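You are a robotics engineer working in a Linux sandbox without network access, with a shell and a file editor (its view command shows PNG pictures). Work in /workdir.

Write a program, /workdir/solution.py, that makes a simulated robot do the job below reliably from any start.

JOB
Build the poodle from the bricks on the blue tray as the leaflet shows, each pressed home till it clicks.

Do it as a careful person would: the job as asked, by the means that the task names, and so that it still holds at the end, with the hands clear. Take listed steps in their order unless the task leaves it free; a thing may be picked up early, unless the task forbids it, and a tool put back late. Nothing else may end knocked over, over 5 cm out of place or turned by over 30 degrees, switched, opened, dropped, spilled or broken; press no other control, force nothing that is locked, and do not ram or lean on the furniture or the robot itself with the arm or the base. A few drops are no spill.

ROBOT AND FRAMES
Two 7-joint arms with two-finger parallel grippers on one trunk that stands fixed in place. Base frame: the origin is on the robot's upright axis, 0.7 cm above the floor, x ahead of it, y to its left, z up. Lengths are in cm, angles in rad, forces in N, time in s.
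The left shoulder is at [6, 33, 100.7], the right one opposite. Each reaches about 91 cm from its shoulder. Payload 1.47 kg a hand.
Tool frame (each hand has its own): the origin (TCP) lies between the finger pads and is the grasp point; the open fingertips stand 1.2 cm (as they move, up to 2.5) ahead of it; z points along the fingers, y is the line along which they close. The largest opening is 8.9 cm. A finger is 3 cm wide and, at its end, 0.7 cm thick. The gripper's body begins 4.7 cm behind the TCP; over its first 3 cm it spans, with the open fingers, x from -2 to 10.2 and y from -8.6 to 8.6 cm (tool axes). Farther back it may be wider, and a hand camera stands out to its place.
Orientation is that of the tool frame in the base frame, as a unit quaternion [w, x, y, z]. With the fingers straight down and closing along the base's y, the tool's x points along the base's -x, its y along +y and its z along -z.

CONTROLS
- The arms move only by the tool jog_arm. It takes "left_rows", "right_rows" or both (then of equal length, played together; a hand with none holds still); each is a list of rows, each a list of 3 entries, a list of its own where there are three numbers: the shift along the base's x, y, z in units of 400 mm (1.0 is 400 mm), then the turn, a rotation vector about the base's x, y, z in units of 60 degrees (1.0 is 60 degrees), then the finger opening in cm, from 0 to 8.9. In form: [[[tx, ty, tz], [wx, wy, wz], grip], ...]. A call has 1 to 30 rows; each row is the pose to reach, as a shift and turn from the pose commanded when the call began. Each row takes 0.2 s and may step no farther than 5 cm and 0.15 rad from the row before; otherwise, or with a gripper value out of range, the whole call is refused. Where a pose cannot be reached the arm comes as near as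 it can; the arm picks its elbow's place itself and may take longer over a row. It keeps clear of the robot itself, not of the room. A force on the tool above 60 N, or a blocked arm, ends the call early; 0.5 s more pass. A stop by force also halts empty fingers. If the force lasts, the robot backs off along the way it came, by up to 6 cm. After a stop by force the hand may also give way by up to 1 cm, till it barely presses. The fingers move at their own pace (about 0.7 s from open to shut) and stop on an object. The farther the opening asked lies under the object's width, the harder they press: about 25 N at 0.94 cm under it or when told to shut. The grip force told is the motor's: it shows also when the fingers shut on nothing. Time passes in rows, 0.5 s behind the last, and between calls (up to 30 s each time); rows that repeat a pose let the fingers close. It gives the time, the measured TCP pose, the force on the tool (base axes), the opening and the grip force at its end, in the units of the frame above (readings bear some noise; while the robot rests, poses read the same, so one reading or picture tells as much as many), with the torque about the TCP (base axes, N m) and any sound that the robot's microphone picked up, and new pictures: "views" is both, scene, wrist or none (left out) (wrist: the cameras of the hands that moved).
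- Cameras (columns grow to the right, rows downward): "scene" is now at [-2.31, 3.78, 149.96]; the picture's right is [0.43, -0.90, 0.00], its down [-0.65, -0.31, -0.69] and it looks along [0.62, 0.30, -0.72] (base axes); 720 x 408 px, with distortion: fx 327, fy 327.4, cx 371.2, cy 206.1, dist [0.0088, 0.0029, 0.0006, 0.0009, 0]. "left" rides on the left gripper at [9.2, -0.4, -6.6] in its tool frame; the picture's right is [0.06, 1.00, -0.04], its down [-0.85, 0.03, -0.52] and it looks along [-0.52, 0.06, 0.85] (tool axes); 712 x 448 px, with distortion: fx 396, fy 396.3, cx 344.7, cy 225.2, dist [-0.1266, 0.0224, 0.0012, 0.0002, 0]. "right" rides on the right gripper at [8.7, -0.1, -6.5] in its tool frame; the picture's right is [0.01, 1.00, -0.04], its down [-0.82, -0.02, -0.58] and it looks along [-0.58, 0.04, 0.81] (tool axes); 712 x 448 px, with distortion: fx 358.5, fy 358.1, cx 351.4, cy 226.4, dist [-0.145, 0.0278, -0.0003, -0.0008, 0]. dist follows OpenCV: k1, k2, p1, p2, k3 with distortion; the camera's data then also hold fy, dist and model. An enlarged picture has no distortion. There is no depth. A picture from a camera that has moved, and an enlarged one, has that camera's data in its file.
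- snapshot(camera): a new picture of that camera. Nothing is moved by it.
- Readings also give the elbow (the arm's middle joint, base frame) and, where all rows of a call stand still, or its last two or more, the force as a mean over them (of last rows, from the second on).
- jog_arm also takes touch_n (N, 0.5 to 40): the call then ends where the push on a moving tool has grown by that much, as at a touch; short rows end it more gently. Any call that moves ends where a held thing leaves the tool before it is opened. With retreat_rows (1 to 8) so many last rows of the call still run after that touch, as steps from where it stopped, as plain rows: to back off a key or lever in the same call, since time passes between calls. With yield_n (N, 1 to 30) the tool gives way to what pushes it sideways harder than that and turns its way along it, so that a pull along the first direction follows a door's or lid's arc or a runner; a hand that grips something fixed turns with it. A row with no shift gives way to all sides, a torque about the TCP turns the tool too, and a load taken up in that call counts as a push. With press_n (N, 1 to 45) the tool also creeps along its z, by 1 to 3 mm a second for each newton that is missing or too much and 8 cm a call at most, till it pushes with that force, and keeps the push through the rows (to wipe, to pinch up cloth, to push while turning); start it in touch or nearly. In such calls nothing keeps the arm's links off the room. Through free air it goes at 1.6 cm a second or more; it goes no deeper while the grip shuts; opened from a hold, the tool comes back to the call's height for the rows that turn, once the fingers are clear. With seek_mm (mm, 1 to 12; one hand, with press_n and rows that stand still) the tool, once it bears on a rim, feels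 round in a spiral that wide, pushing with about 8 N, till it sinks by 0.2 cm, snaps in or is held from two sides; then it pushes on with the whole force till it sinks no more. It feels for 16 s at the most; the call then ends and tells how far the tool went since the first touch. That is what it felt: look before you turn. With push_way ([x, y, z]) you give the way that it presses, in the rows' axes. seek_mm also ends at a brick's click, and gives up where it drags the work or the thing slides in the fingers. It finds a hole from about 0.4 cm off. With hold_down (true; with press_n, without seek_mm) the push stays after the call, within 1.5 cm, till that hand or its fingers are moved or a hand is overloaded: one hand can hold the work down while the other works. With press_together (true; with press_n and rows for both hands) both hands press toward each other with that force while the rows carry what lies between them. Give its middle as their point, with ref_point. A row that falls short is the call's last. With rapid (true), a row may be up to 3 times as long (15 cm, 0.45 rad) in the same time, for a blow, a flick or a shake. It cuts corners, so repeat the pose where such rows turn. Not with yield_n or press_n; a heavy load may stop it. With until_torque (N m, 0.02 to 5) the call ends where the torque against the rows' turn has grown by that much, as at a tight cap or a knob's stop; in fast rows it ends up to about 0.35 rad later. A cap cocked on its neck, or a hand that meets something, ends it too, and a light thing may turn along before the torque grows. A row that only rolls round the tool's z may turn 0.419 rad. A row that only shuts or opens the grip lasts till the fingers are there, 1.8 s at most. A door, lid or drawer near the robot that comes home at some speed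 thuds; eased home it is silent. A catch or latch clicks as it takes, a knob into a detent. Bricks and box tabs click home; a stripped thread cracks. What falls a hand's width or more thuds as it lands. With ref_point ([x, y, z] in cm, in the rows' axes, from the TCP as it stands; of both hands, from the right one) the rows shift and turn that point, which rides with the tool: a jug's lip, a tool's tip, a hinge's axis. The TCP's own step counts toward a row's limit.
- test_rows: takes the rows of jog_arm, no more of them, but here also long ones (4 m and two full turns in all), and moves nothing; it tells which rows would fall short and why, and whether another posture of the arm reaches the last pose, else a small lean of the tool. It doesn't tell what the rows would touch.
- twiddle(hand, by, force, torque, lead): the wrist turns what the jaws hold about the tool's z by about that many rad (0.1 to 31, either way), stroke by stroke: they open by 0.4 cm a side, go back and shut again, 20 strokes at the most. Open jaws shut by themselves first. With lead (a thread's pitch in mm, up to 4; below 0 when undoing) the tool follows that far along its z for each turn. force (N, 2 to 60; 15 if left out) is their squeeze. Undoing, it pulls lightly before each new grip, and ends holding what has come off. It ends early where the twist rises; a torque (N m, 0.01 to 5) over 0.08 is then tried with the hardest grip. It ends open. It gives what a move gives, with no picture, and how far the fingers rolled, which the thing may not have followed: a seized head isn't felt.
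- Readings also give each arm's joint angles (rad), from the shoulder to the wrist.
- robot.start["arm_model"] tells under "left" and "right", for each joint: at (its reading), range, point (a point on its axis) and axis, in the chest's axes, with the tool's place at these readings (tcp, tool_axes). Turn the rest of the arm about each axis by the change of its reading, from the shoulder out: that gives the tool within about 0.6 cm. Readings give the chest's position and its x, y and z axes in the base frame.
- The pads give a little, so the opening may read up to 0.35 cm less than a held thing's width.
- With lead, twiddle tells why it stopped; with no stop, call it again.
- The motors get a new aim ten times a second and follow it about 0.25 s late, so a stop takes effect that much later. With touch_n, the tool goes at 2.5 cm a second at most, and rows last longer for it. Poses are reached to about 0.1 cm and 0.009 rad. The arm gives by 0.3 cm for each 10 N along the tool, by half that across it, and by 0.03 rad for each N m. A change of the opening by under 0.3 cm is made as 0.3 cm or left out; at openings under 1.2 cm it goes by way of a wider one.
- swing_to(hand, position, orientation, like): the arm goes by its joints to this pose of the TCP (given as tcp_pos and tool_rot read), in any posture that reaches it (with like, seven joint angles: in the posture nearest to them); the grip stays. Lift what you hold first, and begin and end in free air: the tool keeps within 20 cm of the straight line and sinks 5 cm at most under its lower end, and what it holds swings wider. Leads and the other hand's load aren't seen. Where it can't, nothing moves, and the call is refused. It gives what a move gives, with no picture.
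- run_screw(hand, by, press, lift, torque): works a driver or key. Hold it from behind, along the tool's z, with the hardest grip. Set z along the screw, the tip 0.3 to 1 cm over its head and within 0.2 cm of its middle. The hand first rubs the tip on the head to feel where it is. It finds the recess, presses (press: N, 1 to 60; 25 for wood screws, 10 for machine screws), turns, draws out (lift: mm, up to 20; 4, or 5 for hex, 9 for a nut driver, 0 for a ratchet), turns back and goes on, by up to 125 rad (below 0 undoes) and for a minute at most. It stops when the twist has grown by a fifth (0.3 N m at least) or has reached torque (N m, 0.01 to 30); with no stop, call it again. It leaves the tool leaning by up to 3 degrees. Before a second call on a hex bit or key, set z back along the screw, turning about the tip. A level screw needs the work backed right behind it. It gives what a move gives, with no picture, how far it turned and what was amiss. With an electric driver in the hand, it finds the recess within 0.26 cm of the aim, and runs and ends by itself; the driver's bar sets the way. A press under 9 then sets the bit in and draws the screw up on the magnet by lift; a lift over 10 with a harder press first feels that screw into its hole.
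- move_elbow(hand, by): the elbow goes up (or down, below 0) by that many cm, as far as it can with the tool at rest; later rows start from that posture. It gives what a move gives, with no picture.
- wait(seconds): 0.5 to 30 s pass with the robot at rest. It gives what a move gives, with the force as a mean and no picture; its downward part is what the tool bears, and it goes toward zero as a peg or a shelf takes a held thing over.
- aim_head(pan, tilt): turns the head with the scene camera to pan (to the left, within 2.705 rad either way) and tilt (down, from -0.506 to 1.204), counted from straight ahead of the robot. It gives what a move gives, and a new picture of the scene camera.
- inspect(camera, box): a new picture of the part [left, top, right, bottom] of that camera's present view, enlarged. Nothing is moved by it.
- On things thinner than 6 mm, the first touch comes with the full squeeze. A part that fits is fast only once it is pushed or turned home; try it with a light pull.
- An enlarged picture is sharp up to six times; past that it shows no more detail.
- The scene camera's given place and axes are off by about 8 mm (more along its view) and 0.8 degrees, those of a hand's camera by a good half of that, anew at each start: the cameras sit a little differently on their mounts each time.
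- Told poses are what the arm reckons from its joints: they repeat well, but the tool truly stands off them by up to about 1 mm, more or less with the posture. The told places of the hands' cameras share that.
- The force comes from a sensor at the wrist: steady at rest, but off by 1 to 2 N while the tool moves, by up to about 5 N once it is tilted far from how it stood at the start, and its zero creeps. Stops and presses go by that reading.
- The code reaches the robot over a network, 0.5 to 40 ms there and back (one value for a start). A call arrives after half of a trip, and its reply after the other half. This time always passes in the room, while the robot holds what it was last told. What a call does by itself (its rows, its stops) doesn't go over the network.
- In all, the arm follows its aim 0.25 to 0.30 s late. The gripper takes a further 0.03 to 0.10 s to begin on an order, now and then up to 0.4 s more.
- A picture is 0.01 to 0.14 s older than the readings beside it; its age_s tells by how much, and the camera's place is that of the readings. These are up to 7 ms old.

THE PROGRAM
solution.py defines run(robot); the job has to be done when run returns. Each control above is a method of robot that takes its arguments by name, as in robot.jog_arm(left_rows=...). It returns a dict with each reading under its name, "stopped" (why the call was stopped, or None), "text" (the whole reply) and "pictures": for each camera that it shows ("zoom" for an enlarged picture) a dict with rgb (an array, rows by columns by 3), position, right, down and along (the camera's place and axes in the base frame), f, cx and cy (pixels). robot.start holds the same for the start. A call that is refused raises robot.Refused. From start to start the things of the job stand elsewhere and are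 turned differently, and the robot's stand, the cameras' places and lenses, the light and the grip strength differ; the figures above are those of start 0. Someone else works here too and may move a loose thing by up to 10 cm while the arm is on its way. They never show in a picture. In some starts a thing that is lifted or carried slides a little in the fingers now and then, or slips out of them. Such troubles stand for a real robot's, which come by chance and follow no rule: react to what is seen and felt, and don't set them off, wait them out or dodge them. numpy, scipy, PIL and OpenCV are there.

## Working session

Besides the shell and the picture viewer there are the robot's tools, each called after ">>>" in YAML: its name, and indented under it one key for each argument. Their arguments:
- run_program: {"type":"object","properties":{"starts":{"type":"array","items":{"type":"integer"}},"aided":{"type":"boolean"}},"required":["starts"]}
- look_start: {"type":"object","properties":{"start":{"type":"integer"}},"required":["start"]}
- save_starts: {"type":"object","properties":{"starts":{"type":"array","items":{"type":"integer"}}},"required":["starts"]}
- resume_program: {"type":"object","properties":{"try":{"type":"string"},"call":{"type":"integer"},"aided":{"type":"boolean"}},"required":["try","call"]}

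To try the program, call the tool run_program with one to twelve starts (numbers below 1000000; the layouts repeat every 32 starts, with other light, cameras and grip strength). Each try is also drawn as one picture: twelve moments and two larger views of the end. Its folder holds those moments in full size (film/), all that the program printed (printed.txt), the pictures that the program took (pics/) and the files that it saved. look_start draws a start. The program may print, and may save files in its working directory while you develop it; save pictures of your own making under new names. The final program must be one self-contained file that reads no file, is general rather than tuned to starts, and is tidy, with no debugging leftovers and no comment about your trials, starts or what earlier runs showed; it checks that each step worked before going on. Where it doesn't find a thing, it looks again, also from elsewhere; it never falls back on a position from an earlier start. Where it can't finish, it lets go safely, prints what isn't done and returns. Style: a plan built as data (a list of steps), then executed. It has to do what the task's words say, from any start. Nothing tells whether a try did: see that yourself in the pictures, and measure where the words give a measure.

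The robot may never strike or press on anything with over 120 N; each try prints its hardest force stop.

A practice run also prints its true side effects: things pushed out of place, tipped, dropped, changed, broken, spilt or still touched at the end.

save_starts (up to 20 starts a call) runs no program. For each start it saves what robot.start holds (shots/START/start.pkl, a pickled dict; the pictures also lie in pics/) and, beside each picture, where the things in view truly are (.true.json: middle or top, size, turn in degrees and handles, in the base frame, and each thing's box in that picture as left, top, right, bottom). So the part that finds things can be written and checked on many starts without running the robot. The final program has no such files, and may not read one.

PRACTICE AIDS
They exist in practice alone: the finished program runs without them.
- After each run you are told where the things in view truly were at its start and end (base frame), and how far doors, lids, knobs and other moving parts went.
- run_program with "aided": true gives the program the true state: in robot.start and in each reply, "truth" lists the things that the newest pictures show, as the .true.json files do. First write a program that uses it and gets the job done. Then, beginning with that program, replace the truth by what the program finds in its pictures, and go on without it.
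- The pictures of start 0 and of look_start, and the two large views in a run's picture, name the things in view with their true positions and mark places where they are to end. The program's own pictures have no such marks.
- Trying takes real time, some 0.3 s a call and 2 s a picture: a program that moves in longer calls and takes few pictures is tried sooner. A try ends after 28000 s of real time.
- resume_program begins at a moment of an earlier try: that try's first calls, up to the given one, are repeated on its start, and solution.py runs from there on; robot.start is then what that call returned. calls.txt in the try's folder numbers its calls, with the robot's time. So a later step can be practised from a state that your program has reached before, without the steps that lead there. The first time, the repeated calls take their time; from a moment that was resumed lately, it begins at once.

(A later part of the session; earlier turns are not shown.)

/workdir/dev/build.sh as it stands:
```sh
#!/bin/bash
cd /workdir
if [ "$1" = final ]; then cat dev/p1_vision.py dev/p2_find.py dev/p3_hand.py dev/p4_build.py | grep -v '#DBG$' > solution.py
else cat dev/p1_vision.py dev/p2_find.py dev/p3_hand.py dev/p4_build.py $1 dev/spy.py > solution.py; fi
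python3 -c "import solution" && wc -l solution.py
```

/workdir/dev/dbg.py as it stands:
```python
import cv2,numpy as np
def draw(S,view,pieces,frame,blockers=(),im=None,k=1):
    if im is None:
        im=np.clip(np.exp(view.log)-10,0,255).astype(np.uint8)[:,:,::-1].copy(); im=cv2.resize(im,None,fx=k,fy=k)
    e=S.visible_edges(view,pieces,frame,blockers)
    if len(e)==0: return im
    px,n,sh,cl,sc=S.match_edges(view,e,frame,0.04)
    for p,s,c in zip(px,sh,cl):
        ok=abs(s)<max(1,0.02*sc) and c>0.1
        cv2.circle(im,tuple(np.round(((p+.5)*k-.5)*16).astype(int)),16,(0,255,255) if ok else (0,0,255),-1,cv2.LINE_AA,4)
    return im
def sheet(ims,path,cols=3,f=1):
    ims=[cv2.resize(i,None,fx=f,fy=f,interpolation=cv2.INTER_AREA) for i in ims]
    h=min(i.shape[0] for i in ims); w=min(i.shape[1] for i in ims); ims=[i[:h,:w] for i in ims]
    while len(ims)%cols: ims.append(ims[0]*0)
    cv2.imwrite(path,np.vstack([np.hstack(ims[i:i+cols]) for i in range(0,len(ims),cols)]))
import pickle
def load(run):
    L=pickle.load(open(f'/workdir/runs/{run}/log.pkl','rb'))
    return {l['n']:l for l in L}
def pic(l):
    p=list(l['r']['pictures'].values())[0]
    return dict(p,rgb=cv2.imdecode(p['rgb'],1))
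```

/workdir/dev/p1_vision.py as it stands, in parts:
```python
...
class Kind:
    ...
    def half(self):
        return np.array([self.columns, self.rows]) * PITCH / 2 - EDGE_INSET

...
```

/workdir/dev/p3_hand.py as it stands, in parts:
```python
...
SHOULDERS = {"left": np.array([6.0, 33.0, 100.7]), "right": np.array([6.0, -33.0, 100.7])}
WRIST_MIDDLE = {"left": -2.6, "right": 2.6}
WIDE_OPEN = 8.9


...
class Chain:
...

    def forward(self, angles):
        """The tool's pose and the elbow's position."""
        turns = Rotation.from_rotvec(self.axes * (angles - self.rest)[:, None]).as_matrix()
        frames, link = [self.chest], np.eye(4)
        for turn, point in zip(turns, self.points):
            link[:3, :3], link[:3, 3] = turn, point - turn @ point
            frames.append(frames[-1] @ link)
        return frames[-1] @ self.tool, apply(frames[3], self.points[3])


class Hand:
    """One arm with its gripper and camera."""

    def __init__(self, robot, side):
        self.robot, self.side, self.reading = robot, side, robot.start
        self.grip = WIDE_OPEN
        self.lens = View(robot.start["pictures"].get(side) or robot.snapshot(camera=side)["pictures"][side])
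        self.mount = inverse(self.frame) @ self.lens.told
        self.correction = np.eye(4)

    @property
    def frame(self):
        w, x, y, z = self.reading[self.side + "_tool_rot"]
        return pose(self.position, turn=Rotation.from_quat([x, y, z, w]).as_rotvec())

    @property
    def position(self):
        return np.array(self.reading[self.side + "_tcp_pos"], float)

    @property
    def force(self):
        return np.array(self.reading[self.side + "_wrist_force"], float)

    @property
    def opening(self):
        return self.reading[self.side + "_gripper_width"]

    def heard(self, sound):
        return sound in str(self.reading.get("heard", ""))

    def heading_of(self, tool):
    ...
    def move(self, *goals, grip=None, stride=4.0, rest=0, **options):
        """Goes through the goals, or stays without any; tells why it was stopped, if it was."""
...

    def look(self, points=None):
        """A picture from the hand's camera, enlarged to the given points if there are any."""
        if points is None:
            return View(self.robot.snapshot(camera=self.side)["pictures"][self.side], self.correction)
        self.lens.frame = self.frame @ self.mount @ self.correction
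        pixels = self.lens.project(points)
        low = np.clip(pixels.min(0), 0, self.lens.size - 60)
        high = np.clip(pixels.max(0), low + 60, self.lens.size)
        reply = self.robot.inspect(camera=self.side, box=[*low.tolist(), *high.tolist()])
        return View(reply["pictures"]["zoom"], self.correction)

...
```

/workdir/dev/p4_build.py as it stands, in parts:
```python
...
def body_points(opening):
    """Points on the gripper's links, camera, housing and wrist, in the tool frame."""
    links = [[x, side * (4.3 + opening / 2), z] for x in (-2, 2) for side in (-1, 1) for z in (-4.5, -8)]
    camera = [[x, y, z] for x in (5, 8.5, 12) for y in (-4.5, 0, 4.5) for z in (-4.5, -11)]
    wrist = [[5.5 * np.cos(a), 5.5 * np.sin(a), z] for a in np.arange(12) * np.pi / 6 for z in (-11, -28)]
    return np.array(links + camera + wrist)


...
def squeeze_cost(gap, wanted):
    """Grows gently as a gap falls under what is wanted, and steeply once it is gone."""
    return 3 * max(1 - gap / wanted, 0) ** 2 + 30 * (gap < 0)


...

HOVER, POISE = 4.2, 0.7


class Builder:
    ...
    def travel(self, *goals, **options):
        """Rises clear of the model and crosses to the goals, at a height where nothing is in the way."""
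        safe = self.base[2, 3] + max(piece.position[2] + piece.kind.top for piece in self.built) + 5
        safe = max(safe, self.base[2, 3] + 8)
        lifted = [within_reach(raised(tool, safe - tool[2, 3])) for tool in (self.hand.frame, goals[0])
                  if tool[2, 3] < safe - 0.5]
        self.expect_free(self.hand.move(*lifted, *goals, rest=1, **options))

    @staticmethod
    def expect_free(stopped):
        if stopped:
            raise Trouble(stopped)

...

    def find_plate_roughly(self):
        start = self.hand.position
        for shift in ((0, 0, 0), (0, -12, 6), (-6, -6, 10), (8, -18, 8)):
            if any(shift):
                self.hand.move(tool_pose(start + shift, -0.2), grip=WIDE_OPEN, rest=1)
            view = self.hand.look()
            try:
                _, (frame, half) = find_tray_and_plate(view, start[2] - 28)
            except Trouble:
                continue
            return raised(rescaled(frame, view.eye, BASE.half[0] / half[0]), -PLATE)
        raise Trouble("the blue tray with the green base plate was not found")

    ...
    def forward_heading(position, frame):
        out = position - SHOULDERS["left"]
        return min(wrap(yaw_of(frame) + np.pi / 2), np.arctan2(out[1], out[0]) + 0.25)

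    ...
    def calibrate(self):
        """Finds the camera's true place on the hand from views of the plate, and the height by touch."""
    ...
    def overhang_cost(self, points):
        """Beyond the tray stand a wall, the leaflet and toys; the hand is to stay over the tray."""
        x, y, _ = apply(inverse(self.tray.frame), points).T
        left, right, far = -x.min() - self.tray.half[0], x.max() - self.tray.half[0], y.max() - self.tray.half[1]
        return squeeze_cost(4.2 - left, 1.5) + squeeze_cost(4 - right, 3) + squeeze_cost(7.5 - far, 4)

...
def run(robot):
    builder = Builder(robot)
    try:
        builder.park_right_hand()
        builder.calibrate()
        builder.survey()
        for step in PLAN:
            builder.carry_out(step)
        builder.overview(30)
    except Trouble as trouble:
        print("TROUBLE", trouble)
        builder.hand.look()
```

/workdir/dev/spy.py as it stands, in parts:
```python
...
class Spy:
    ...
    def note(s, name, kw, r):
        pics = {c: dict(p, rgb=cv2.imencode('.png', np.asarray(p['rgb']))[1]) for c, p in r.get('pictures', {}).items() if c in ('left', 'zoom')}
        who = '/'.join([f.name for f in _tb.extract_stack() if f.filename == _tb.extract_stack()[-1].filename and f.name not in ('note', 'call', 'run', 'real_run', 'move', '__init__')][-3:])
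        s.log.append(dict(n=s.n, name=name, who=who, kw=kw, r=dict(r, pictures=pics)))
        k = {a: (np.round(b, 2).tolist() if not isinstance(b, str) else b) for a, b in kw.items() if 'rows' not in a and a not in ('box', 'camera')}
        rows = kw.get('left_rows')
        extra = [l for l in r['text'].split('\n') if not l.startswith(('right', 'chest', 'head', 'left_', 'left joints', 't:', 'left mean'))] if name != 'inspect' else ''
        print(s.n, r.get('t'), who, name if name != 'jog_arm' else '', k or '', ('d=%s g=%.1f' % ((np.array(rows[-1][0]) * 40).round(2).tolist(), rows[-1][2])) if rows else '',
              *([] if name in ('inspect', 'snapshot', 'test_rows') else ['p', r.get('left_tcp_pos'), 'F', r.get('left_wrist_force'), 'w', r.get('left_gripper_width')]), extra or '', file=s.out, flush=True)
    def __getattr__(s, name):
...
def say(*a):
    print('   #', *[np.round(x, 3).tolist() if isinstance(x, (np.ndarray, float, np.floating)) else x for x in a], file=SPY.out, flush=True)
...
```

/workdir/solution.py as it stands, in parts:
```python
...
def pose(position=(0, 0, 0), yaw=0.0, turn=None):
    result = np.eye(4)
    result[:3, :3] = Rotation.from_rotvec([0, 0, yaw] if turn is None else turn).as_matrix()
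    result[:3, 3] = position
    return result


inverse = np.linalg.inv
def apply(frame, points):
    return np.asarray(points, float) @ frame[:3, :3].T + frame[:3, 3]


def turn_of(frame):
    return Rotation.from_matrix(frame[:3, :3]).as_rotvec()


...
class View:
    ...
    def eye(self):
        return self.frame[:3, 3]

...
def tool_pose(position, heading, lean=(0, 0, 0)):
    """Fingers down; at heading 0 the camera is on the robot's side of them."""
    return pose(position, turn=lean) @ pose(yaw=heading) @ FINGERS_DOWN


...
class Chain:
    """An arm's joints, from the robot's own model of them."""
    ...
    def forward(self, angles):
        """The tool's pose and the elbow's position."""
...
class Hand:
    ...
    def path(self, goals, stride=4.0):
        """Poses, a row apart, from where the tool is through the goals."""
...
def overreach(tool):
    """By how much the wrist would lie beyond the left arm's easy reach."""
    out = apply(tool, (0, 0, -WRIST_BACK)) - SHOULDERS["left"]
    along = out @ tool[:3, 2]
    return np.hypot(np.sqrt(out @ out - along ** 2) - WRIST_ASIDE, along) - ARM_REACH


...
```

```bash
cd /workdir && ls runs/009_start0 runs/009_start0/film shots/0 shots/0/pics; cat shots/0/pics/*left.true.json | head -60
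```

```text
runs/009_start0:
calls.txt
film
film.png
log.pkl
pics
printed.txt
solution.py
trace.txt

runs/009_start0/film:
00_0s.png
01_16s.png
02_35s.png
03_46s.png
04_59s.png
05_72s.png
06_92s.png
07_106s.png
08_119s.png
09_136s.png
10_159s.png
11_175s.png

shots/0:
pics
start.pkl

shots/0/pics:
000_left.json
000_left.png
000_left.true.json
000_right.json
000_right.png
000_right.true.json
000_scene.json
000_scene.png
000_scene.true.json
{"time_s": 0.0, "things": [{"name": "white round brick", "centre": [55.6, 46.9, 90.9], "size": [3.2, 3.2, 2.3], "yaw": -125.0, "tilt": 0, "foot_top_z": [89.7, 92.1], "box": [399, 307, 428, 338]}, {"name": "white round brick", "centre": [48.9, 8.8, 90.9], "size": [3.2, 3.2, 2.3], "yaw": -25.0, "tilt": 0, "foot_top_z": [89.7, 92.1], "box": [77, 250, 111, 285]}, {"name": "pink two-by-two brick", "centre": [64.2, 14.4, 90.9], "size": [3.2, 3.2, 2.3], "yaw": 15.0, "tilt": 0, "foot_top_z": [89.7, 92.1]}, {"name": "pink two-by-two brick", "centre": [55.4, 12.4, 90.9], "size": [3.2, 3.2, 2.3], "yaw": -133.0, "tilt": 0, "foot_top_z": [89.7, 92.1], "box": [115, 291, 156, 329]}, {"name": "pink two-by-six brick", "centre": [61.5, 25.1, 90.9], "size": [9.6, 3.2, 2.3], "yaw": 175.0, "tilt": 0, "foot_top_z": [89.7, 92.1], "box": [226, 317, 256, 380]}, {"name": "white two-by-three brick", "centre": [59.7, 38.6, 90.9], "size": [4.8, 3.2, 2.3], "yaw": -109.0, "tilt": 0, "foot_top_z": [89.7, 92.1], "box": [322, 324, 367, 360]}, {"name": "white round brick", "centre": [46.3, 45.5, 90.9], "size": [3.2, 3.2, 2.3], "yaw": -29.0, "tilt": 0, "foot_top_z": [89.7, 92.1], "box": [398, 245, 430, 280]}, {"name": "teal two-by-two building plate", "centre": [64.1, 8.8, 90.2], "size": [3.2, 3.2, 1.1], "yaw": 148.0, "tilt": 0, "foot_top_z": [89.7, 90.8], "box": [111, 339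, 135, 360]}, {"name": "pink two-by-three brick", "centre": [62.8, 46.3, 90.9], "size": [4.8, 3.2, 2.3], "yaw": -149.0, "tilt": 0, "foot_top_z": [89.7, 92.1], "box": [381, 339, 418, 379]}, {"name": "black one-by-two building tile", "centre": [39.0, 45.8, 90.0], "size": [3.2, 1.6, 0.6], "yaw": -59.0, "tilt": 0, "foot_top_z": [89.7, 90.4], "box": [410, 187, 444, 214]}, {"name": "white round brick", "centre": [41.8, 8.0, 90.9], "size": [3.2, 3.2, 2.3], "yaw": -72.0, "tilt": 0, "foot_top_z": [89.7, 92.1], "box": [49, 196, 90, 231]}, {"name": "green base plate", "centre": [45.0, 25.8, 90.2], "size": [16.0, 6.4, 1.1], "yaw": -85.0, "tilt": 0, "foot_top_z": [89.7, 90.8], "box": [159, 212, 311, 269]}, {"name": "blue play tray", "centre": [53.0, 26.7, 89.9], "size": [52.0, 33.5, 1.2], "yaw": -85.0, "tilt": 0, "foot_top_z": [89.3, 90.5], "box": [-3, 158, 484, 392]}, {"name": "red ring", "centre": [61.6, -10.2, 100.2], "size": [5.7, 5.4, 2.1], "yaw": -43.0, "tilt": 0, "foot_top_z": [99.1, 101.3]}, {"name": "orange ring", "centre": [61.6, -10.2, 98.1], "size": [6.9, 6.6, 2.1], "yaw": -43.0, "tilt": 0, "foot_top_z": [97.0, 99.1], "box": [-34, 361, -15, 399]}]}
```

View /workdir/runs/009_start0/film.png

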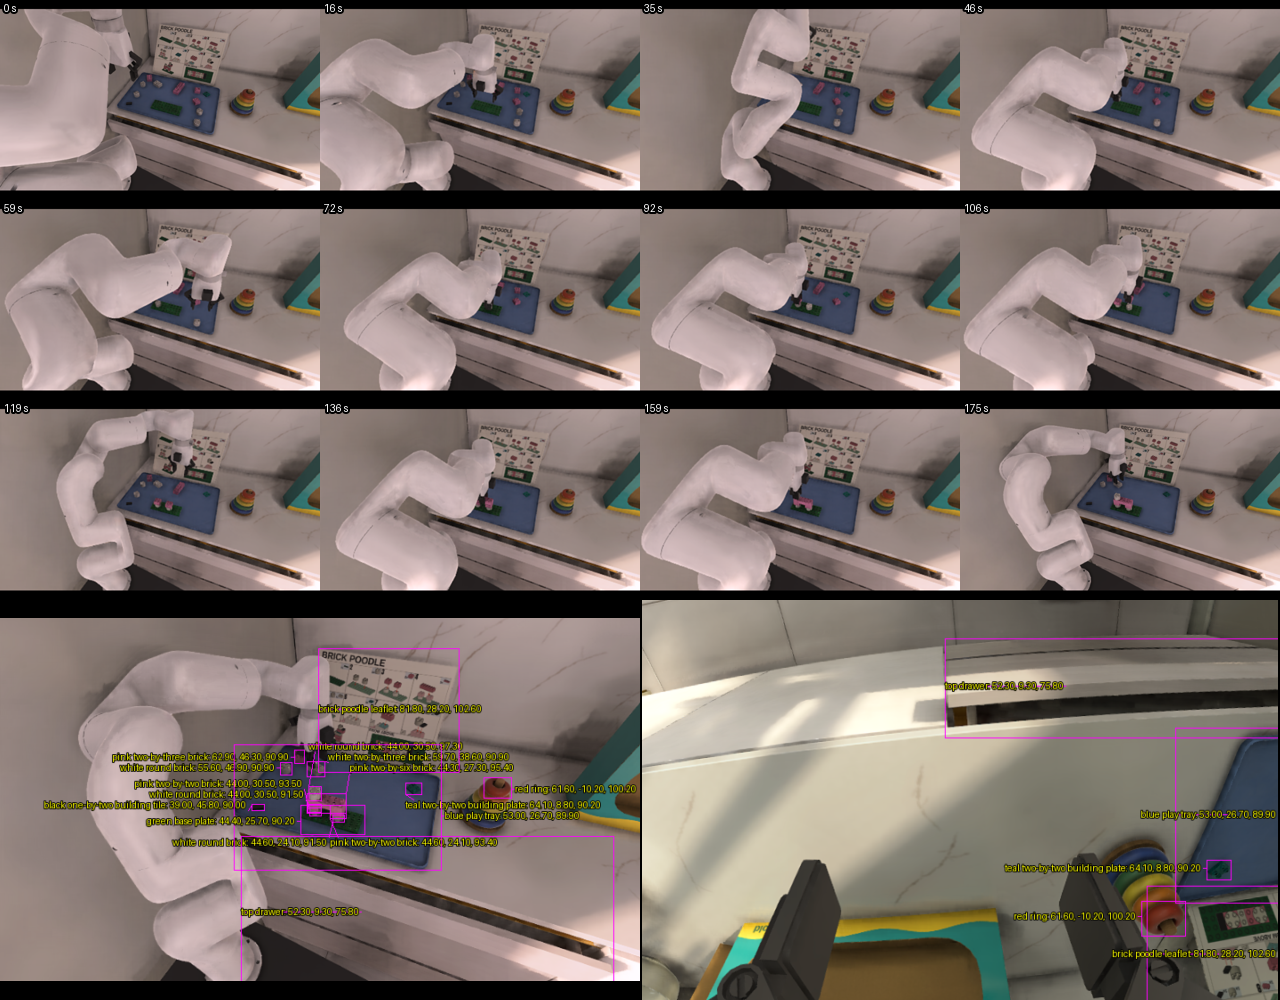

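```bash
cd /workdir && dev/build.sh && cat > dev/t6.py <<'EOF'
import sys; sys.path.insert(0,'/workdir/dev'); sys.path.insert(0,'/workdir')
from dbg import *
import solution as S
from solution import *
M=load('009_start0'); st=M[0]['r']; C=Chain(st,'left')
def jac(q):
    T,_=C.forward(q); J=[]
    for i in range(7):
        d=np.zeros(7); d[i]=1e-5; T2,_=C.forward(q+d)
        J.append(np.r_[(T2-T)[:3,3]/100, turn_of(T2@inverse(T))]/1e-5)
    return np.array(J).T
def follow(q,T):
    for _ in range(6):
        t,_=C.forward(q); e=np.r_[(T-t)[:3,3]/100,turn_of(T@inverse(t))]
        J=jac(q); q=q+J.T@np.linalg.solve(J@J.T+1e-4*np.eye(6),e)
    return q
def frame(r):
    w,x,y,z=r['left_tool_rot']; return pose(r['left_tcp_pos'],turn=Rotation.from_quat([x,y,z,w]).as_rotvec())
prev=st
for n,l in M.items():
    if l['name']=='jog_arm':
        if 'travel' in l['who'] and n<140:
            q=np.array(prev['left_joint angles']); T0=frame(prev)
            for row in l['kw']['left_rows']:
                T=pose(turn=np.array(row[1])*np.pi/3)@T0; T[:3,3]=T0[:3,3]+np.array(row[0])*40
                q=follow(q,T)
            qq=np.array(l['r']['left_joint angles'])
            print(n,np.round(l['r']['left_tcp_pos']),qq.round(2),'err',np.abs(q-qq).max().round(2),np.round(l['r']['left_elbow']),C.forward(q)[1].round())
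        prev=l['r']
EOF
python3 dev/t6.py
```

```text
1075 solution.py
2 [ 40.  25. 122.] [-1.15 -0.59  0.81  1.57  0.45  1.96  2.92] err 0.11 [  4.  19. 127.] [  3.  21. 128.]
5 [ 47.  26. 101.] [-1.18 -0.57  1.11  2.12  0.52  1.34  2.68] err 0.0 [  5.  18. 127.] [  5.  18. 127.]
7 [ 46.  27. 101.] [-0.57 -0.33  0.63  2.2   0.2   1.22 -0.04] err 0.01 [  3.  28. 130.] [  3.  27. 130.]
8 [ 45.  28. 101.] [-0.34 -0.32  0.42  2.22  0.13  1.21 -1.48] err 0.01 [  2.  30. 130.] [  2.  29. 130.]
10 [ 43.  26. 101.] [-0.57 -0.44  0.65  2.26  0.28  1.25  0.03] err 0.01 [  0.  26. 129.] [  0.  25. 129.]
12 [ 45.  23. 101.] [-0.95 -0.52  1.02  2.15  0.44  1.3   1.53] err 0.02 [  3.  21. 128.] [  3.  21. 128.]
17 [ 42.  34. 118.] [-1.39 -0.66  0.81  1.74  0.49  1.86  2.68] err 0.01 [  7.  17. 126.] [  7.  17. 126.]
19 [ 43.  17. 118.] [-1.29 -0.72  1.    1.58  0.63  1.93  2.82] err 0.01 [  6.  15. 125.] [  6.  15. 125.]
21 [ 59.  19. 118.] [-2.2  -0.7   1.66  0.91  0.8   1.97  3.02] err 0.04 [ 22.  20. 123.] [ 21.  21. 123.]
23 [ 58.  36. 118.] [-2.35 -0.64  1.58  1.08  0.71  1.96  2.78] err 0.02 [ 22.  24. 124.] [ 22.  24. 124.]
25 [ 49.   9. 104.] [-1.28 -0.42  1.55  1.78  0.43  1.39  1.33] err 0.02 [  8.  20. 128.] [  7.  20. 127.]
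27 [49.  9. 95.] [-1.34 -0.47  1.67  1.96  0.52  1.18  1.26] err 0.01 [  8.  18. 127.] [  8.  18. 127.]
31 [45. 31. 98.] [-1.08 -0.57  0.98  2.28  0.49  1.24  1.3 ] err 0.01 [  4.  19. 127.] [  4.  20. 127.]
42 [ 42.   8. 104.] [-0.69 -0.38  1.12  1.98  0.35  1.36  0.63] err 0.01 [  2.  24. 129.] [  2.  24. 129.]
44 [42.  8. 95.] [-0.74 -0.34  1.24  2.18  0.37  1.1   0.63] err 0.02 [  3.  24. 129.] [  4.  24. 129.]
48 [45. 24. 98.] [-1.03 -0.58  1.07  2.24  0.52  1.26  1.43] err 0.01 [  3.  19. 127.] [  3.  19. 127.]
60 [ 64.  14. 104.] [-2.21 -0.76  2.01  1.13  0.68  1.63  1.8 ] err 0.06 [ 23.  18. 120.] [ 23.  19. 121.]
62 [64. 15. 95.] [-2.1  -0.78  2.02  1.38  0.7   1.4   1.75] err 0.01 [ 21.  16. 120.] [ 22.  16. 120.]
66 [ 44.  30. 100.] [-1.05 -0.56  0.93  2.24  0.46  1.3   1.31] err 0.02 [  3.  20. 127.] [  3.  20. 127.]
78 [ 55.  12. 104.] [-1.68 -0.63  1.67  1.57  0.63  1.51  2.37] err 0.03 [ 13.  16. 124.] [ 13.  17. 125.]
80 [55. 12. 95.] [-1.65 -0.7   1.73  1.77  0.73  1.32  2.3 ] err 0.01 [ 13.  14. 123.] [ 13.  14. 123.]
84 [ 45.  24. 100.] [-0.97 -0.56  1.    2.2   0.48  1.29  1.46] err 0.02 [  2.  20. 127.] [  2.  20. 127.]
95 [ 61.  25. 104.] [-0.72  0.53  1.17  1.46 -0.49  1.47  0.35] err 0.03 [ 22.  40. 125.] [ 22.  41. 125.]
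97 [61. 25. 95.] [-0.74  0.6   1.14  1.65 -0.56  1.28  0.41] err 0.01 [ 23.  42. 124.] [ 23.  42. 124.]
101 [ 44.  27. 102.] [-1.06 -0.62  0.96  2.18  0.51  1.38  1.35] err 0.02 [  3.  18. 126.] [  3.  18. 126.]
116 [ 46.  45. 104.] [-0.78 -0.21  0.43  2.04  0.09  1.3  -0.89] err 0.04 [  7.  30. 130.] [  7.  30. 130.]
118 [46. 45. 95.] [-0.82 -0.16  0.5   2.24  0.08  1.04 -0.88] err 0.05 [  8.  31. 130.] [  8.  31. 130.]
122 [ 44.  30. 104.] [-1.04 -0.57  0.88  2.15  0.43  1.4   1.33] err 0.02 [  3.  20. 127.] [  3.  20. 127.]
136 [ 60.  39. 104.] [-1.01  0.39  1.12  1.57 -0.35  1.4   1.37] err 0.05 [ 17.  42. 127.] [ 17.  42. 127.]
138 [60. 38. 96.] [-1.    0.44  1.08  1.77 -0.43  1.19  1.41] err 0.01 [ 18.  43. 126.] [ 18.  43. 126.]
```

```bash
cd /workdir && cat dev/stats.py | head -40; python3 - <<'EOF'
import pickle,numpy as np
for i in range(20):
    s=pickle.load(open(f'/workdir/shots/{i}/start.pkl','rb'))
    print(i,np.round(s['left_tcp_pos']),np.round(s['left_elbow']),np.round(s['left_joint angles'],2),'R',np.round(s['right_tcp_pos']),np.round(s['right_elbow']))
EOF
```

```text
import pickle,json,numpy as np
from collections import defaultdict
P=defaultdict(list)
for i in range(20):
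    th={}
    for c in ['scene','left','right']:
        for t in json.load(open(f'shots/{i}/pics/000_{c}.true.json'))['things']:
            th[(t['name'],tuple(t['centre']))]=t
    br=[t for t in th.values() if ('brick' in t['name'] or 'building' in t['name']) and 'leaflet' not in t['name']]
    c=np.array([t['centre'][:2] for t in br])
    dl=np.linalg.norm(c-[6,33],axis=1); dr=np.linalg.norm(c-[6,-33],axis=1)
    D=np.linalg.norm(c[:,None]-c[None],axis=2)+np.eye(len(c))*99
    s=pickle.load(open(f'shots/{i}/start.pkl','rb')); p=s['pictures']['left']
    from scipy.spatial.transform import Rotation as Rot
    q=s['left_tool_rot'];R=Rot.from_quat([*q[1:],q[0]]).as_matrix()
    print(i,'maxL',np.sort(dl)[-3:].round(0),'max best',np.minimum(dl,dr).max().round(1),'minL',dl.min().round(0),'minsep',D.min().round(1),'cam',(R.T@(p['position']-s['left_tcp_pos'])).round(1),(R.T@p['along']).round(2), set(tuple(t['size']) for t in br if 'six' in t['name']))
    b=[t for t in th.values() if 'base' in t['name']]
    if b:
        a=np.radians(b[0]['yaw']);M=np.array([[np.cos(a),np.sin(a)],[-np.sin(a),np.cos(a)]])
        for t in th.values():
            uv=M@(np.array(t['centre'][:2])-b[0]['centre'][:2])
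            P[t['name']+('L' if uv[0]<0 and 'round' in t['name'] else '')].append(uv)
for k,v in P.items(): print(k,np.min(v,0).round(1),np.max(v,0).round(1))
0 [ 30.  35. 120.] [ -3.  18. 125.] [-0.92 -0.78  0.38  1.93  0.28  1.94  2.6 ] R [ 34. -40. 117.] [  5. -57. 118.]
1 [ 36.  48. 116.] [  5.  21. 128.] [-1.24 -0.56  0.51  1.92  0.26  1.71  2.38] R [ 32.   1. 118.] [  8. -31. 130.]
2 [ 28.  37. 119.] [ -2.  16. 124.] [-1.02 -0.84  0.36  1.97  0.29  1.96  2.48] R [ 34. -40. 115.] [  2. -55. 120.]
3 [ 30.  25. 119.] [ -2.  46. 126.] [ 0.95 -0.7  -0.32  1.95 -0.21  1.86 -2.51] R [ 32.  -2. 125.] [  8. -30. 130.]
4 [ 31.  43. 123.] [ -0.  24. 128.] [-0.84 -0.56  0.25  1.75  0.14  1.93  2.56] R [ 34. -41. 118.] [  3. -56. 120.]
5 [ 42.  38. 119.] [  6.  22. 128.] [-1.25 -0.51  0.73  1.72  0.34  1.8   2.64] R [ 42. -50. 117.] [  7. -30. 130.]
6 [ 29.  36. 123.] [ -1.  19. 126.] [-0.97 -0.74  0.36  1.8   0.27  2.03  2.57] R [ 39.   1. 116.] [ 11. -28. 130.]
7 [ 43.  45. 116.] [  7.  26. 130.] [-1.2  -0.35  0.69  1.75  0.22  1.66  2.62] R [ 34. -40. 119.] [  5. -56. 120.]
8 [ 38.  34. 120.] [  3.  19. 127.] [-1.14 -0.61  0.65  1.74  0.38  1.89  2.68] R [ 41. -53. 115.] [  6. -30. 130.]
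9 [ 31.  42. 118.] [  1.  18. 126.] [-1.09 -0.71  0.39  1.97  0.26  1.84  2.43] R [ 32.   2. 123.] [  9. -29. 130.]
10 [ 27.  37. 119.] [ -4.  18. 124.] [-0.91 -0.82  0.3   1.98  0.23  1.95  2.53] R [ 32.   4. 118.] [  9. -29. 130.]
11 [ 26.  38. 124.] [ -0.  17. 125.] [-1.1  -0.78  0.33  1.79  0.26  2.09  2.41] R [ 39.   0. 116.] [ 10. -29. 130.]
12 [ 34.  41. 115.] [ -1.  21. 127.] [-0.9  -0.64  0.38  2.02  0.22  1.72  2.59] R [ 43. -48. 114.] [  8. -26. 130.]
13 [ 32.  33. 118.] [ -1.  17. 124.] [-1.01 -0.8   0.48  1.95  0.36  1.92  2.61] R [ 32.   0. 123.] [  8. -30. 130.]
14 [ 34.  32. 114.] [ -2.  15. 123.] [-1.02 -0.85  0.56  2.06  0.42  1.83  2.63] R [ 39.  -1. 115.] [  9. -30. 130.]
15 [ 43.  45. 121.] [  8.  29. 130.] [-1.15 -0.23  0.68  1.5   0.15  1.82  2.69] R [ 39.   3. 113.] [ 11. -28. 130.]
16 [ 34.  48. 122.] [  2.  27. 129.] [-0.83 -0.42  0.21  1.69  0.09  1.86  2.54] R [ 39.   4. 111.] [ 11. -28. 130.]
17 [ 31.  24. 117.] [ -3.  43. 127.] [ 0.74 -0.64 -0.22  1.99 -0.13  1.78 -2.6 ] R [ 41. -52. 117.] [  7. -30. 130.]
18 [ 36.  34. 125.] [  4.  20. 127.] [-1.18 -0.6   0.61  1.58  0.37  2.05  2.66] R [ 39.  -3. 118.] [  9. -30. 130.]
19 [ 27.  28. 122.] [ -3.  47. 126.] [ 0.9  -0.75 -0.29  1.85 -0.21  2.02 -2.54] R [ 34. -40. 121.] [  4. -54. 122.]
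```

```bash
cd /workdir && cat > dev/armsim.py <<'EOF'
import sys; sys.path.insert(0,'/workdir/dev'); sys.path.insert(0,'/workdir')
import pickle,json,numpy as np
from scipy.spatial.transform import Rotation
def pose(position=(0,0,0),yaw=0.,turn=None):
    r=np.eye(4); r[:3,:3]=Rotation.from_rotvec([0,0,yaw] if turn is None else turn).as_matrix(); r[:3,3]=position; return r
class Arm:
    def __init__(s,start,side='left'):
        m=start['arm_model'][side]; s.chest=pose(start['chest position']); s.chest[:3,:3]=np.transpose(start['chest axes'])
        s.rest=np.array(m['at']); s.lim=np.array(m['range']); s.p=np.array(m['point']); s.a=np.array(m['axis'])
        s.tool=pose(m['tcp']); s.tool[:3,:3]=np.transpose(m['tool_axes'])
    def fk(s,q):
        R=Rotation.from_rotvec(s.a*(q-s.rest)[:,None]).as_matrix(); F=s.chest; P=[];A=[]; L=np.eye(4)
        for r,p,a in zip(R,s.p,s.a):
            P.append(F[:3,:3]@p+F[:3,3]); A.append(F[:3,:3]@a); L[:3,:3]=r; L[:3,3]=p-r@p; F=F@L
        T=F@s.tool; P=np.array(P);A=np.array(A)
        return T,P,np.c_[np.cross(A,T[:3,3]-P)/100,A].T
    def follow(s,q,T,n=3):
        for _ in range(n):
            t,_,J=s.fk(q); e=np.r_[(T-t)[:3,3]/100,Rotation.from_matrix(T[:3,:3]@t[:3,:3].T).as_rotvec()]
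            q=np.clip(q+J.T@np.linalg.solve(J@J.T+1e-4*np.eye(6),e),*s.lim.T)
        return q
def things(i):
    th={}
    for c in ['scene','left','right']:
        for t in json.load(open(f'/workdir/shots/{i}/pics/000_{c}.true.json'))['things']: th[(t['name'],tuple(t['centre']))]=t
    return list(th.values())
def start(i): return pickle.load(open(f'/workdir/shots/{i}/start.pkl','rb'))
def base(i):
    b=[t for t in things(i) if 'base' in t['name']][0]; return pose((*b['centre'][:2],b['foot_top_z'][0]),np.radians(b['yaw']))
EOF
cat > dev/t7.py <<'EOF'
from armsim import *
from solution import tool_pose,apply,wrap,inverse,turn_of,overreach
from scipy.optimize import least_squares
rng=np.random.default_rng(0)
A=Arm(start(0))
for ez in (124,121,118):
    home=tool_pose((40,25,118),-1.0)
    def res(q):
        t,P,_=A.fk(q); d=inverse(home)@t
        return np.r_[d[:3,3]*10,turn_of(d)*200,P[3,2]-ez]
    q0=least_squares(res,[-1.3,-1,1,1.7,.8,2,2]).x
    print('ez',ez,q0.round(2),A.fk(q0)[1][3].round())
    R=[]
    for i in (0,1,9,10,18,17):
        B=base(i); q=q0.copy(); cur=np.r_[home[:3,3],-1.0]; md=99
        for k in range(40):
            p=apply(B,(rng.uniform(-23,20),rng.uniform(-6,20),rng.choice([4,14,28])))
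            az=np.arctan2(p[1]-33,p[0]-6); tw=rng.uniform(-2.6,2.6); nxt=np.r_[p,az-2.6+tw]
            if overreach(tool_pose(p,0))>-1: continue
            n=int(max(np.linalg.norm((nxt-cur)[:3])/4,abs(nxt[3]-cur[3])/.2))+1
            for v in np.linspace(cur,nxt,n+1)[1:]:
                q=A.follow(q,tool_pose(v[:3],v[3])); e=A.fk(q)[1][3]; md=min(md,apply(inverse(B),e)[0]+30.5)
            R.append([*q,*e,q[6]-tw]); cur=nxt
        print(' start',i,'min wall',round(md,1))
    R=np.array(R); print(R.min(0).round(2)); print(R.max(0).round(2))
EOF
cd dev && time python3 t7.py
```

```text
ez 124 [-1.27 -0.78  0.8   1.73  0.58  1.95  1.74] [  4.  15. 124.]
 start 0 min wall 17.4
 start 1 min wall 18.8
 start 9 min wall 7.7
 start 10 min wall -6.0
 start 18 min wall -6.7
 start 17 min wall -3.1
[-2.89 -1.7  -0.74  0.91 -1.02  1.   -2.77 -6.79  4.63 99.78 -0.48]
[  0.94   1.08   2.58   2.7    1.62   2.41   3.05  31.27  55.62 130.43
   1.31]
ez 121 [-1.47 -0.94  0.79  1.71  0.71  2.07  1.6 ] [  8.  11. 121.]
 start 0 min wall 0.7
 start 1 min wall 5.7
 start 9 min wall 17.9
 start 10 min wall 12.9
 start 18 min wall -13.3
 start 17 min wall 3.1
[ -3.05  -1.35   0.18   0.94  -1.09   1.01  -2.22  -3.62   4.76 107.22
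  -0.44]
[1.2000e-01 1.4400e+00 3.0500e+00 2.6300e+00 1.1600e+00 2.1500e+00
 3.0500e+00 3.0870e+01 6.1920e+01 1.3045e+02 1.4900e+00]
ez 118 [-1.66 -1.08  0.73  1.68  0.83  2.21  1.46] [ 12.   9. 118.]
 start 0 min wall 7.3
 start 1 min wall 11.0
 start 9 min wall 4.1
 start 10 min wall 22.6
 start 18 min wall -0.4
 start 17 min wall 23.9
[ -3.05  -1.4    0.61   0.97  -1.04   1.    -2.35  -8.62   4.65 107.57
  -0.41]
[-7.0000e-02  1.0400e+00  2.7200e+00  2.5900e+00  1.2500e+00  2.2900e+00
  3.0200e+00  2.8450e+01  5.5630e+01  1.3029e+02  1.2200e+00]
real	0m4.241s
user	0m4.237s
sys	0m0.076s
```

```bash
cd /workdir && cat > dev/t7.py <<'EOF'
from armsim import *
from solution import tool_pose,apply,wrap,inverse,turn_of,overreach
from scipy.optimize import least_squares
A=Arm(start(0)); SH=np.array([6,33,100.7])
def swivel(t,e):
    ax=apply(t,(0,0,-24.7))-SH; ax/=np.linalg.norm(ax); right=np.cross(ax,(0,0,1)); right/=np.linalg.norm(right); top=np.cross(right,ax)
    return np.arctan2((e-SH)@right,(e-SH)@top)
def ik(T,sw,q):
    def res(q):
        t,P,_=A.fk(q); d=inverse(T)@t
        return np.r_[d[:3,3]*10,turn_of(d)*200,30*(swivel(t,P[3])-sw)]
    return least_squares(res,np.clip(q,A.lim[:,0]+.01,A.lim[:,1]-.01),bounds=A.lim.T).x
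for sw,tol in ((.6,.15),(.75,.15),(.9,.15)):
    rng=np.random.default_rng(0)
    home=tool_pose((40,25,120),-1.0)
    q0=ik(home,sw,[-1.3,-1,1,1.7,.8,2,2])
    print('sw',sw,q0.round(2),A.fk(q0)[1][3].round())
    R=[];fix=0; mds=[]
    for i in (0,1,9,10,18,17):
        B=base(i); q=q0.copy(); cur=np.r_[home[:3,3],-1.0]; md=99
        for k in range(60):
            p=apply(B,(rng.uniform(-23,20),rng.uniform(-6,20),rng.choice([4,14,28])))
            az=np.arctan2(p[1]-33,p[0]-6); tw=rng.uniform(-2.8,2.6); nxt=np.r_[p,az-2.6+tw]
            if overreach(tool_pose(p,0))>-1: continue
            t,P,_=A.fk(q)
            if abs(swivel(t,P[3])-sw)>tol: q=ik(t,sw,q); fix+=1
            n=int(max(np.linalg.norm((nxt-cur)[:3])/4,abs(nxt[3]-cur[3])/.2))+1
            for v in np.linspace(cur,nxt,n+1)[1:]:
                q=A.follow(q,tool_pose(v[:3],v[3])); t,P,_=A.fk(q); e=P[3]; md=min(md,apply(inverse(B),e)[0]+30.5)
            R.append([*q,*e,q[6]-tw,swivel(t,e)]); cur=nxt
        mds.append(round(md,1))
    np.set_printoptions(suppress=True,linewidth=150)
    R=np.array(R); print('wall',mds,'fixes',fix,len(R)); print(R.min(0).round(2)); print(R.max(0).round(2))
EOF
cd dev && time python3 t7.py
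```

```text
sw 0.6 [-0.94 -0.54  0.73  1.68  0.37  1.87  1.97] [  2.  21. 128.]
wall [np.float64(7.9), np.float64(6.7), np.float64(19.6), np.float64(6.3), np.float64(-6.8), np.float64(20.6)] fixes 230 316
[ -3.05  -1.44  -3.05   0.89  -0.83   1.    -2.59  -7.24   3.63 105.15  -0.58  -1.06]
[  3.05   1.5    3.05   2.61   1.29   2.48   3.05  31.28  55.5  130.39   1.24   1.87]
sw 0.75 [-1.1  -0.63  0.78  1.67  0.46  1.92  1.88] [  3.  19. 127.]
wall [np.float64(2.8), np.float64(21.9), np.float64(13.2), np.float64(7.7), np.float64(12.4), np.float64(20.3)] fixes 233 316
[ -3.05  -1.58  -2.69   0.89  -0.67   1.    -2.74  -6.87   3.49 102.98  -0.64  -0.75]
[  3.     1.33   2.88   2.61   1.35   2.57   2.63  31.84  50.01 130.36   1.07   1.99]
sw 0.9 [-1.25 -0.72  0.8   1.65  0.54  1.97  1.79] [  4.  16. 125.]
wall [np.float64(15.8), np.float64(22.0), np.float64(22.3), np.float64(10.9), np.float64(18.6), np.float64(19.3)] fixes 231 316
[ -2.82  -1.66  -2.69   0.88  -0.3    1.    -2.84  -6.26   3.56 100.9   -0.69  -0.34]
[  3.05   1.43   2.41   2.6    1.4    2.64   2.56  32.33  38.67 130.32   0.76   2.09]
real	0m18.912s
user	0m18.903s
sys	0m0.089s
```

```bash
cd /workdir && python3 - <<'EOF'
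import re
s=open('dev/p3_hand.py').read()
a=s.index('    def forward(self, angles):'); b=s.index('class Hand:')
s=s[:a]+'''    def forward(self, angles):
        """The tool's pose, the elbow's position, and how the tool moves (m, rad) with each joint."""
        turns = Rotation.from_rotvec(self.axes * (angles - self.rest)[:, None]).as_matrix()
        frame, link, points, axes = self.chest, np.eye(4), [], []
        for turn, point, axis in zip(turns, self.points, self.axes):
            points.append(apply(frame, point))
            axes.append(frame[:3, :3] @ axis)
            link[:3, :3], link[:3, 3] = turn, point - turn @ point
            frame = frame @ link
        tool = frame @ self.tool
        return tool, points[3], np.c_[np.cross(axes, tool[:3, 3] - points) / 100, axes].T

    def follow(self, angles, goal):
        """The joints after a jog to a nearby pose, which changes them as little as it can."""
        for _ in range(2):
            tool, _, jacobian = self.forward(angles)
            gap = np.r_[(goal - tool)[:3, 3] / 100, turn_of(goal @ inverse(tool))]
            angles = angles + jacobian.T @ np.linalg.solve(jacobian @ jacobian.T + 1e-4 * np.eye(6), gap)
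        return angles

    def swivels(self, angles):
        """Postures with the same tool pose and the elbow higher or lower on its side."""
        tool, postures = self.forward(angles)[0], [angles]
        for up in (-1, 1):
            posture = angles
            for _ in range(8):
                idle = 0.15 * np.linalg.svd(self.forward(posture)[2])[2][-1]
                posture = max((self.follow(posture + way * idle, tool) for way in (-1, 1)),
                              key=lambda option: up * self.forward(option)[1][2])
                postures.append(posture)
        return postures

    def leeway(self, angles, poses):
        """The least margin along a jog: the left elbow is to stay high and inward, and no joint at its end."""
        margins = []
        for goal in poses:
            angles = self.follow(angles, goal)
            elbow = self.forward(angles)[1] - SHOULDERS["left"]
            inward = np.cross(goal[:3, 3] - SHOULDERS["left"], (0, 0, 1))
            margins += [elbow @ inward / np.linalg.norm(inward) - 9, elbow[1] + 25, elbow[2] - 10,
                        30 * (np.min([angles - self.limits[:, 0], self.limits[:, 1] - angles]) - 0.05)]
        return min(margins)


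'''+s[b:]
open('dev/p3_hand.py','w').write(s)
EOF
dev/build.sh && cat > dev/t7.py <<'EOF'
from armsim import start,base
from solution import *
import time
C=Chain(start(0),'left'); np.set_printoptions(suppress=True,linewidth=150)
for q00 in ([-1.3,-.8,.8,1.7,.6,2,1.8],[1.84,.8,-2.34,1.7,.6,2,1.8]):
    rng=np.random.default_rng(0)
    home=tool_pose((40,25,120),-1.0); q0=np.array(q00)
    for _ in range(5): q0=C.follow(q0,home)
    print(q0.round(2))
    R=[];fix=0; mds=[]; lee=[]
    for i in (0,1,9,10,18,17):
        B=base(i); q=q0.copy(); cur=np.r_[home[:3,3],-1.0]; md=99
        for k in range(60):
            p=apply(B,(rng.uniform(-23,20),rng.uniform(-6,20),rng.choice([4,14,28])))
            az=np.arctan2(p[1]-33,p[0]-6); tw=rng.uniform(-2.9,2.8); nxt=np.r_[p,az-2.6+tw]
            if overreach(tool_pose(p,0))>-1: continue
            n=int(max(np.linalg.norm((nxt-cur)[:3])/4,abs(nxt[3]-cur[3])/.135))+1
            P=[tool_pose(v[:3],v[3]) for v in np.linspace(cur,nxt,n+1)[1:]]
            if C.leeway(q,P)<0: q=max(C.swivels(q),key=lambda a:C.leeway(a,P)); fix+=1
            lee.append(C.leeway(q,P))
            for T in P:
                q=np.clip(C.follow(q,T),*C.limits.T); e=C.forward(q)[1]; md=min(md,apply(inverse(B),e)[0]+30.5)
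            R.append([*q,*e,q[6]-tw]); cur=nxt
        mds.append(float(round(md,1)))
    R=np.array(R); print('wall',mds,'fixes',fix,len(R),np.sort(lee)[:10].round(1)); print(R.min(0).round(2)); print(R.max(0).round(2))
EOF
cd dev && time python3 t7.py
```

```text
1109 solution.py
[-1.31 -0.76  0.81  1.65  0.58  2.    1.75]
wall [24.5, 28.1, 30.7, 23.8, 24.4, 26.2] fixes 126 316 [-3.4 -2.9 -1.9 -1.5 -1.3 -1.1 -1.  -1.  -1.  -0.9]
[ -2.89  -1.32   0.56   0.87   0.25   1.06  -2.84  -5.32   4.65 109.81  -0.52]
[ -0.46  -0.28   2.12   2.59   1.39   2.43   2.76  30.84  32.28 129.11   0.29]
[ 1.84  0.76 -2.34  1.65  0.58  2.    1.75]
wall [24.5, 27.9, 30.7, 23.9, 24.2, 26.2] fixes 123 316 [-3.3 -3.  -1.9 -1.4 -1.2 -1.1 -1.  -1.  -0.9 -0.9]
[  0.25   0.33  -2.59   0.87   0.25   1.08  -2.84  -5.23   4.73 110.07  -0.45]
[  2.67   1.31  -1.04   2.59   1.39   2.49   2.79  30.86  32.32 129.1    0.29]
real	0m49.125s
user	0m49.192s
sys	0m0.084s
```

```bash
cd /workdir && python3 - <<'EOF'
s=open('dev/p3_hand.py').read()
s=s.replace("np.linalg.norm(inward) - 9,","np.linalg.norm(inward) - 7,")
s=s.replace('''WIDE_OPEN = 8.9
''','''ELBOW_INWARD = [-1.15, -0.8, 0.6, 1.85, 0.45, 2.0, 2.5]
WIDE_OPEN = 8.9
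''')
s=s.replace('''        self.grip = WIDE_OPEN
''','''        self.chain = Chain(robot.start, side)
        self.grip = WIDE_OPEN
''')
s=s.replace('''    def look(self, points=None):''','''    def take_posture(self, tool, angles):
        x, y, z, w = Rotation.from_matrix(tool[:3, :3]).as_quat().tolist()
        self.reading = self.robot.swing_to(hand=self.side, position=tool[:3, 3].tolist(), orientation=[w, x, y, z],
                                           like=angles)

    def mind_elbow(self, poses):
        """Raises or lowers the elbow if it would stray on the way through these poses."""
        chain, angles = self.chain, np.array(self.reading[self.side + "_joint angles"])
        if chain.leeway(angles, poses) < 0:
            best = max(chain.swivels(angles), key=lambda posture: chain.leeway(posture, poses))
            rise = chain.forward(best)[1][2] - chain.forward(angles)[1][2]
            say('elbow', chain.leeway(angles, poses), chain.leeway(best, poses), chain.forward(best)[1])  #DBG
            if abs(rise) > 0.5:
                self.reading = self.robot.move_elbow(hand=self.side, by=float(rise))

    def look(self, points=None):''')
open('dev/p3_hand.py','w').write(s)
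s=open('dev/p4_build.py').read()
s=s.replace('''        self.expect_free(self.hand.move(*lifted, *goals, rest=1, **options))
''','''        poses = self.hand.path([*lifted, *goals])
        poses = [self.off_the_wall(tool) for tool in poses[:-1]] + poses[-1:]
        self.hand.mind_elbow(poses)
        self.expect_free(self.hand.move(*poses, rest=1, **options))

    def wall_gap(self, points):
        return apply(inverse(self.tray.frame), points)[:, 0].min() + self.tray.half[0] + WALL_BEYOND_TRAY

    def off_the_wall(self, tool):
        if self.tray is None:
            return tool
        missing = 1 - self.wall_gap(apply(tool, body_points(self.hand.opening)))
        return pose(self.tray.frame[:3, 0] * max(missing, 0)) @ tool
''')
s=s.replace('''        left, right, far = -x.min() - self.tray.half[0], x.max() - self.tray.half[0], y.max() - self.tray.half[1]
        return squeeze_cost(4.2 - left, 1.5) +''','''        right, far = np.array([x.max(), y.max()]) - self.tray.half
        return squeeze_cost(self.wall_gap(points), 1.5) +''')
s=s.replace("HOVER, POISE = 4.2, 0.7\n","HOVER, POISE = 4.2, 0.7\nWALL_BEYOND_TRAY = 4.2\n")
s=s.replace('''    def find_plate_roughly(self):
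        start = self.hand.position
''','''    def tuck_in_elbow(self):
        position = self.hand.position
        self.hand.take_posture(tool_pose(position, self.forward_heading(position, pose(yaw=-np.pi / 2))), ELBOW_INWARD)

    def find_plate_roughly(self):
        start = self.hand.position
''')
s=s.replace('''        builder.calibrate()
''','''        builder.tuck_in_elbow()
        builder.calibrate()
''')
open('dev/p4_build.py','w').write(s)
s=open('dev/spy.py').read()
s=s.replace("'w', r.get('left_gripper_width')])","'w', r.get('left_gripper_width')]), *(['el', np.round(r['left_elbow']).astype(int).tolist()] if name in ('move_elbow','swing_to') or who.endswith('travel') else [])")
open('dev/spy.py','w').write(s)
EOF
dev/build.sh
```

```text
1144 solution.py
```

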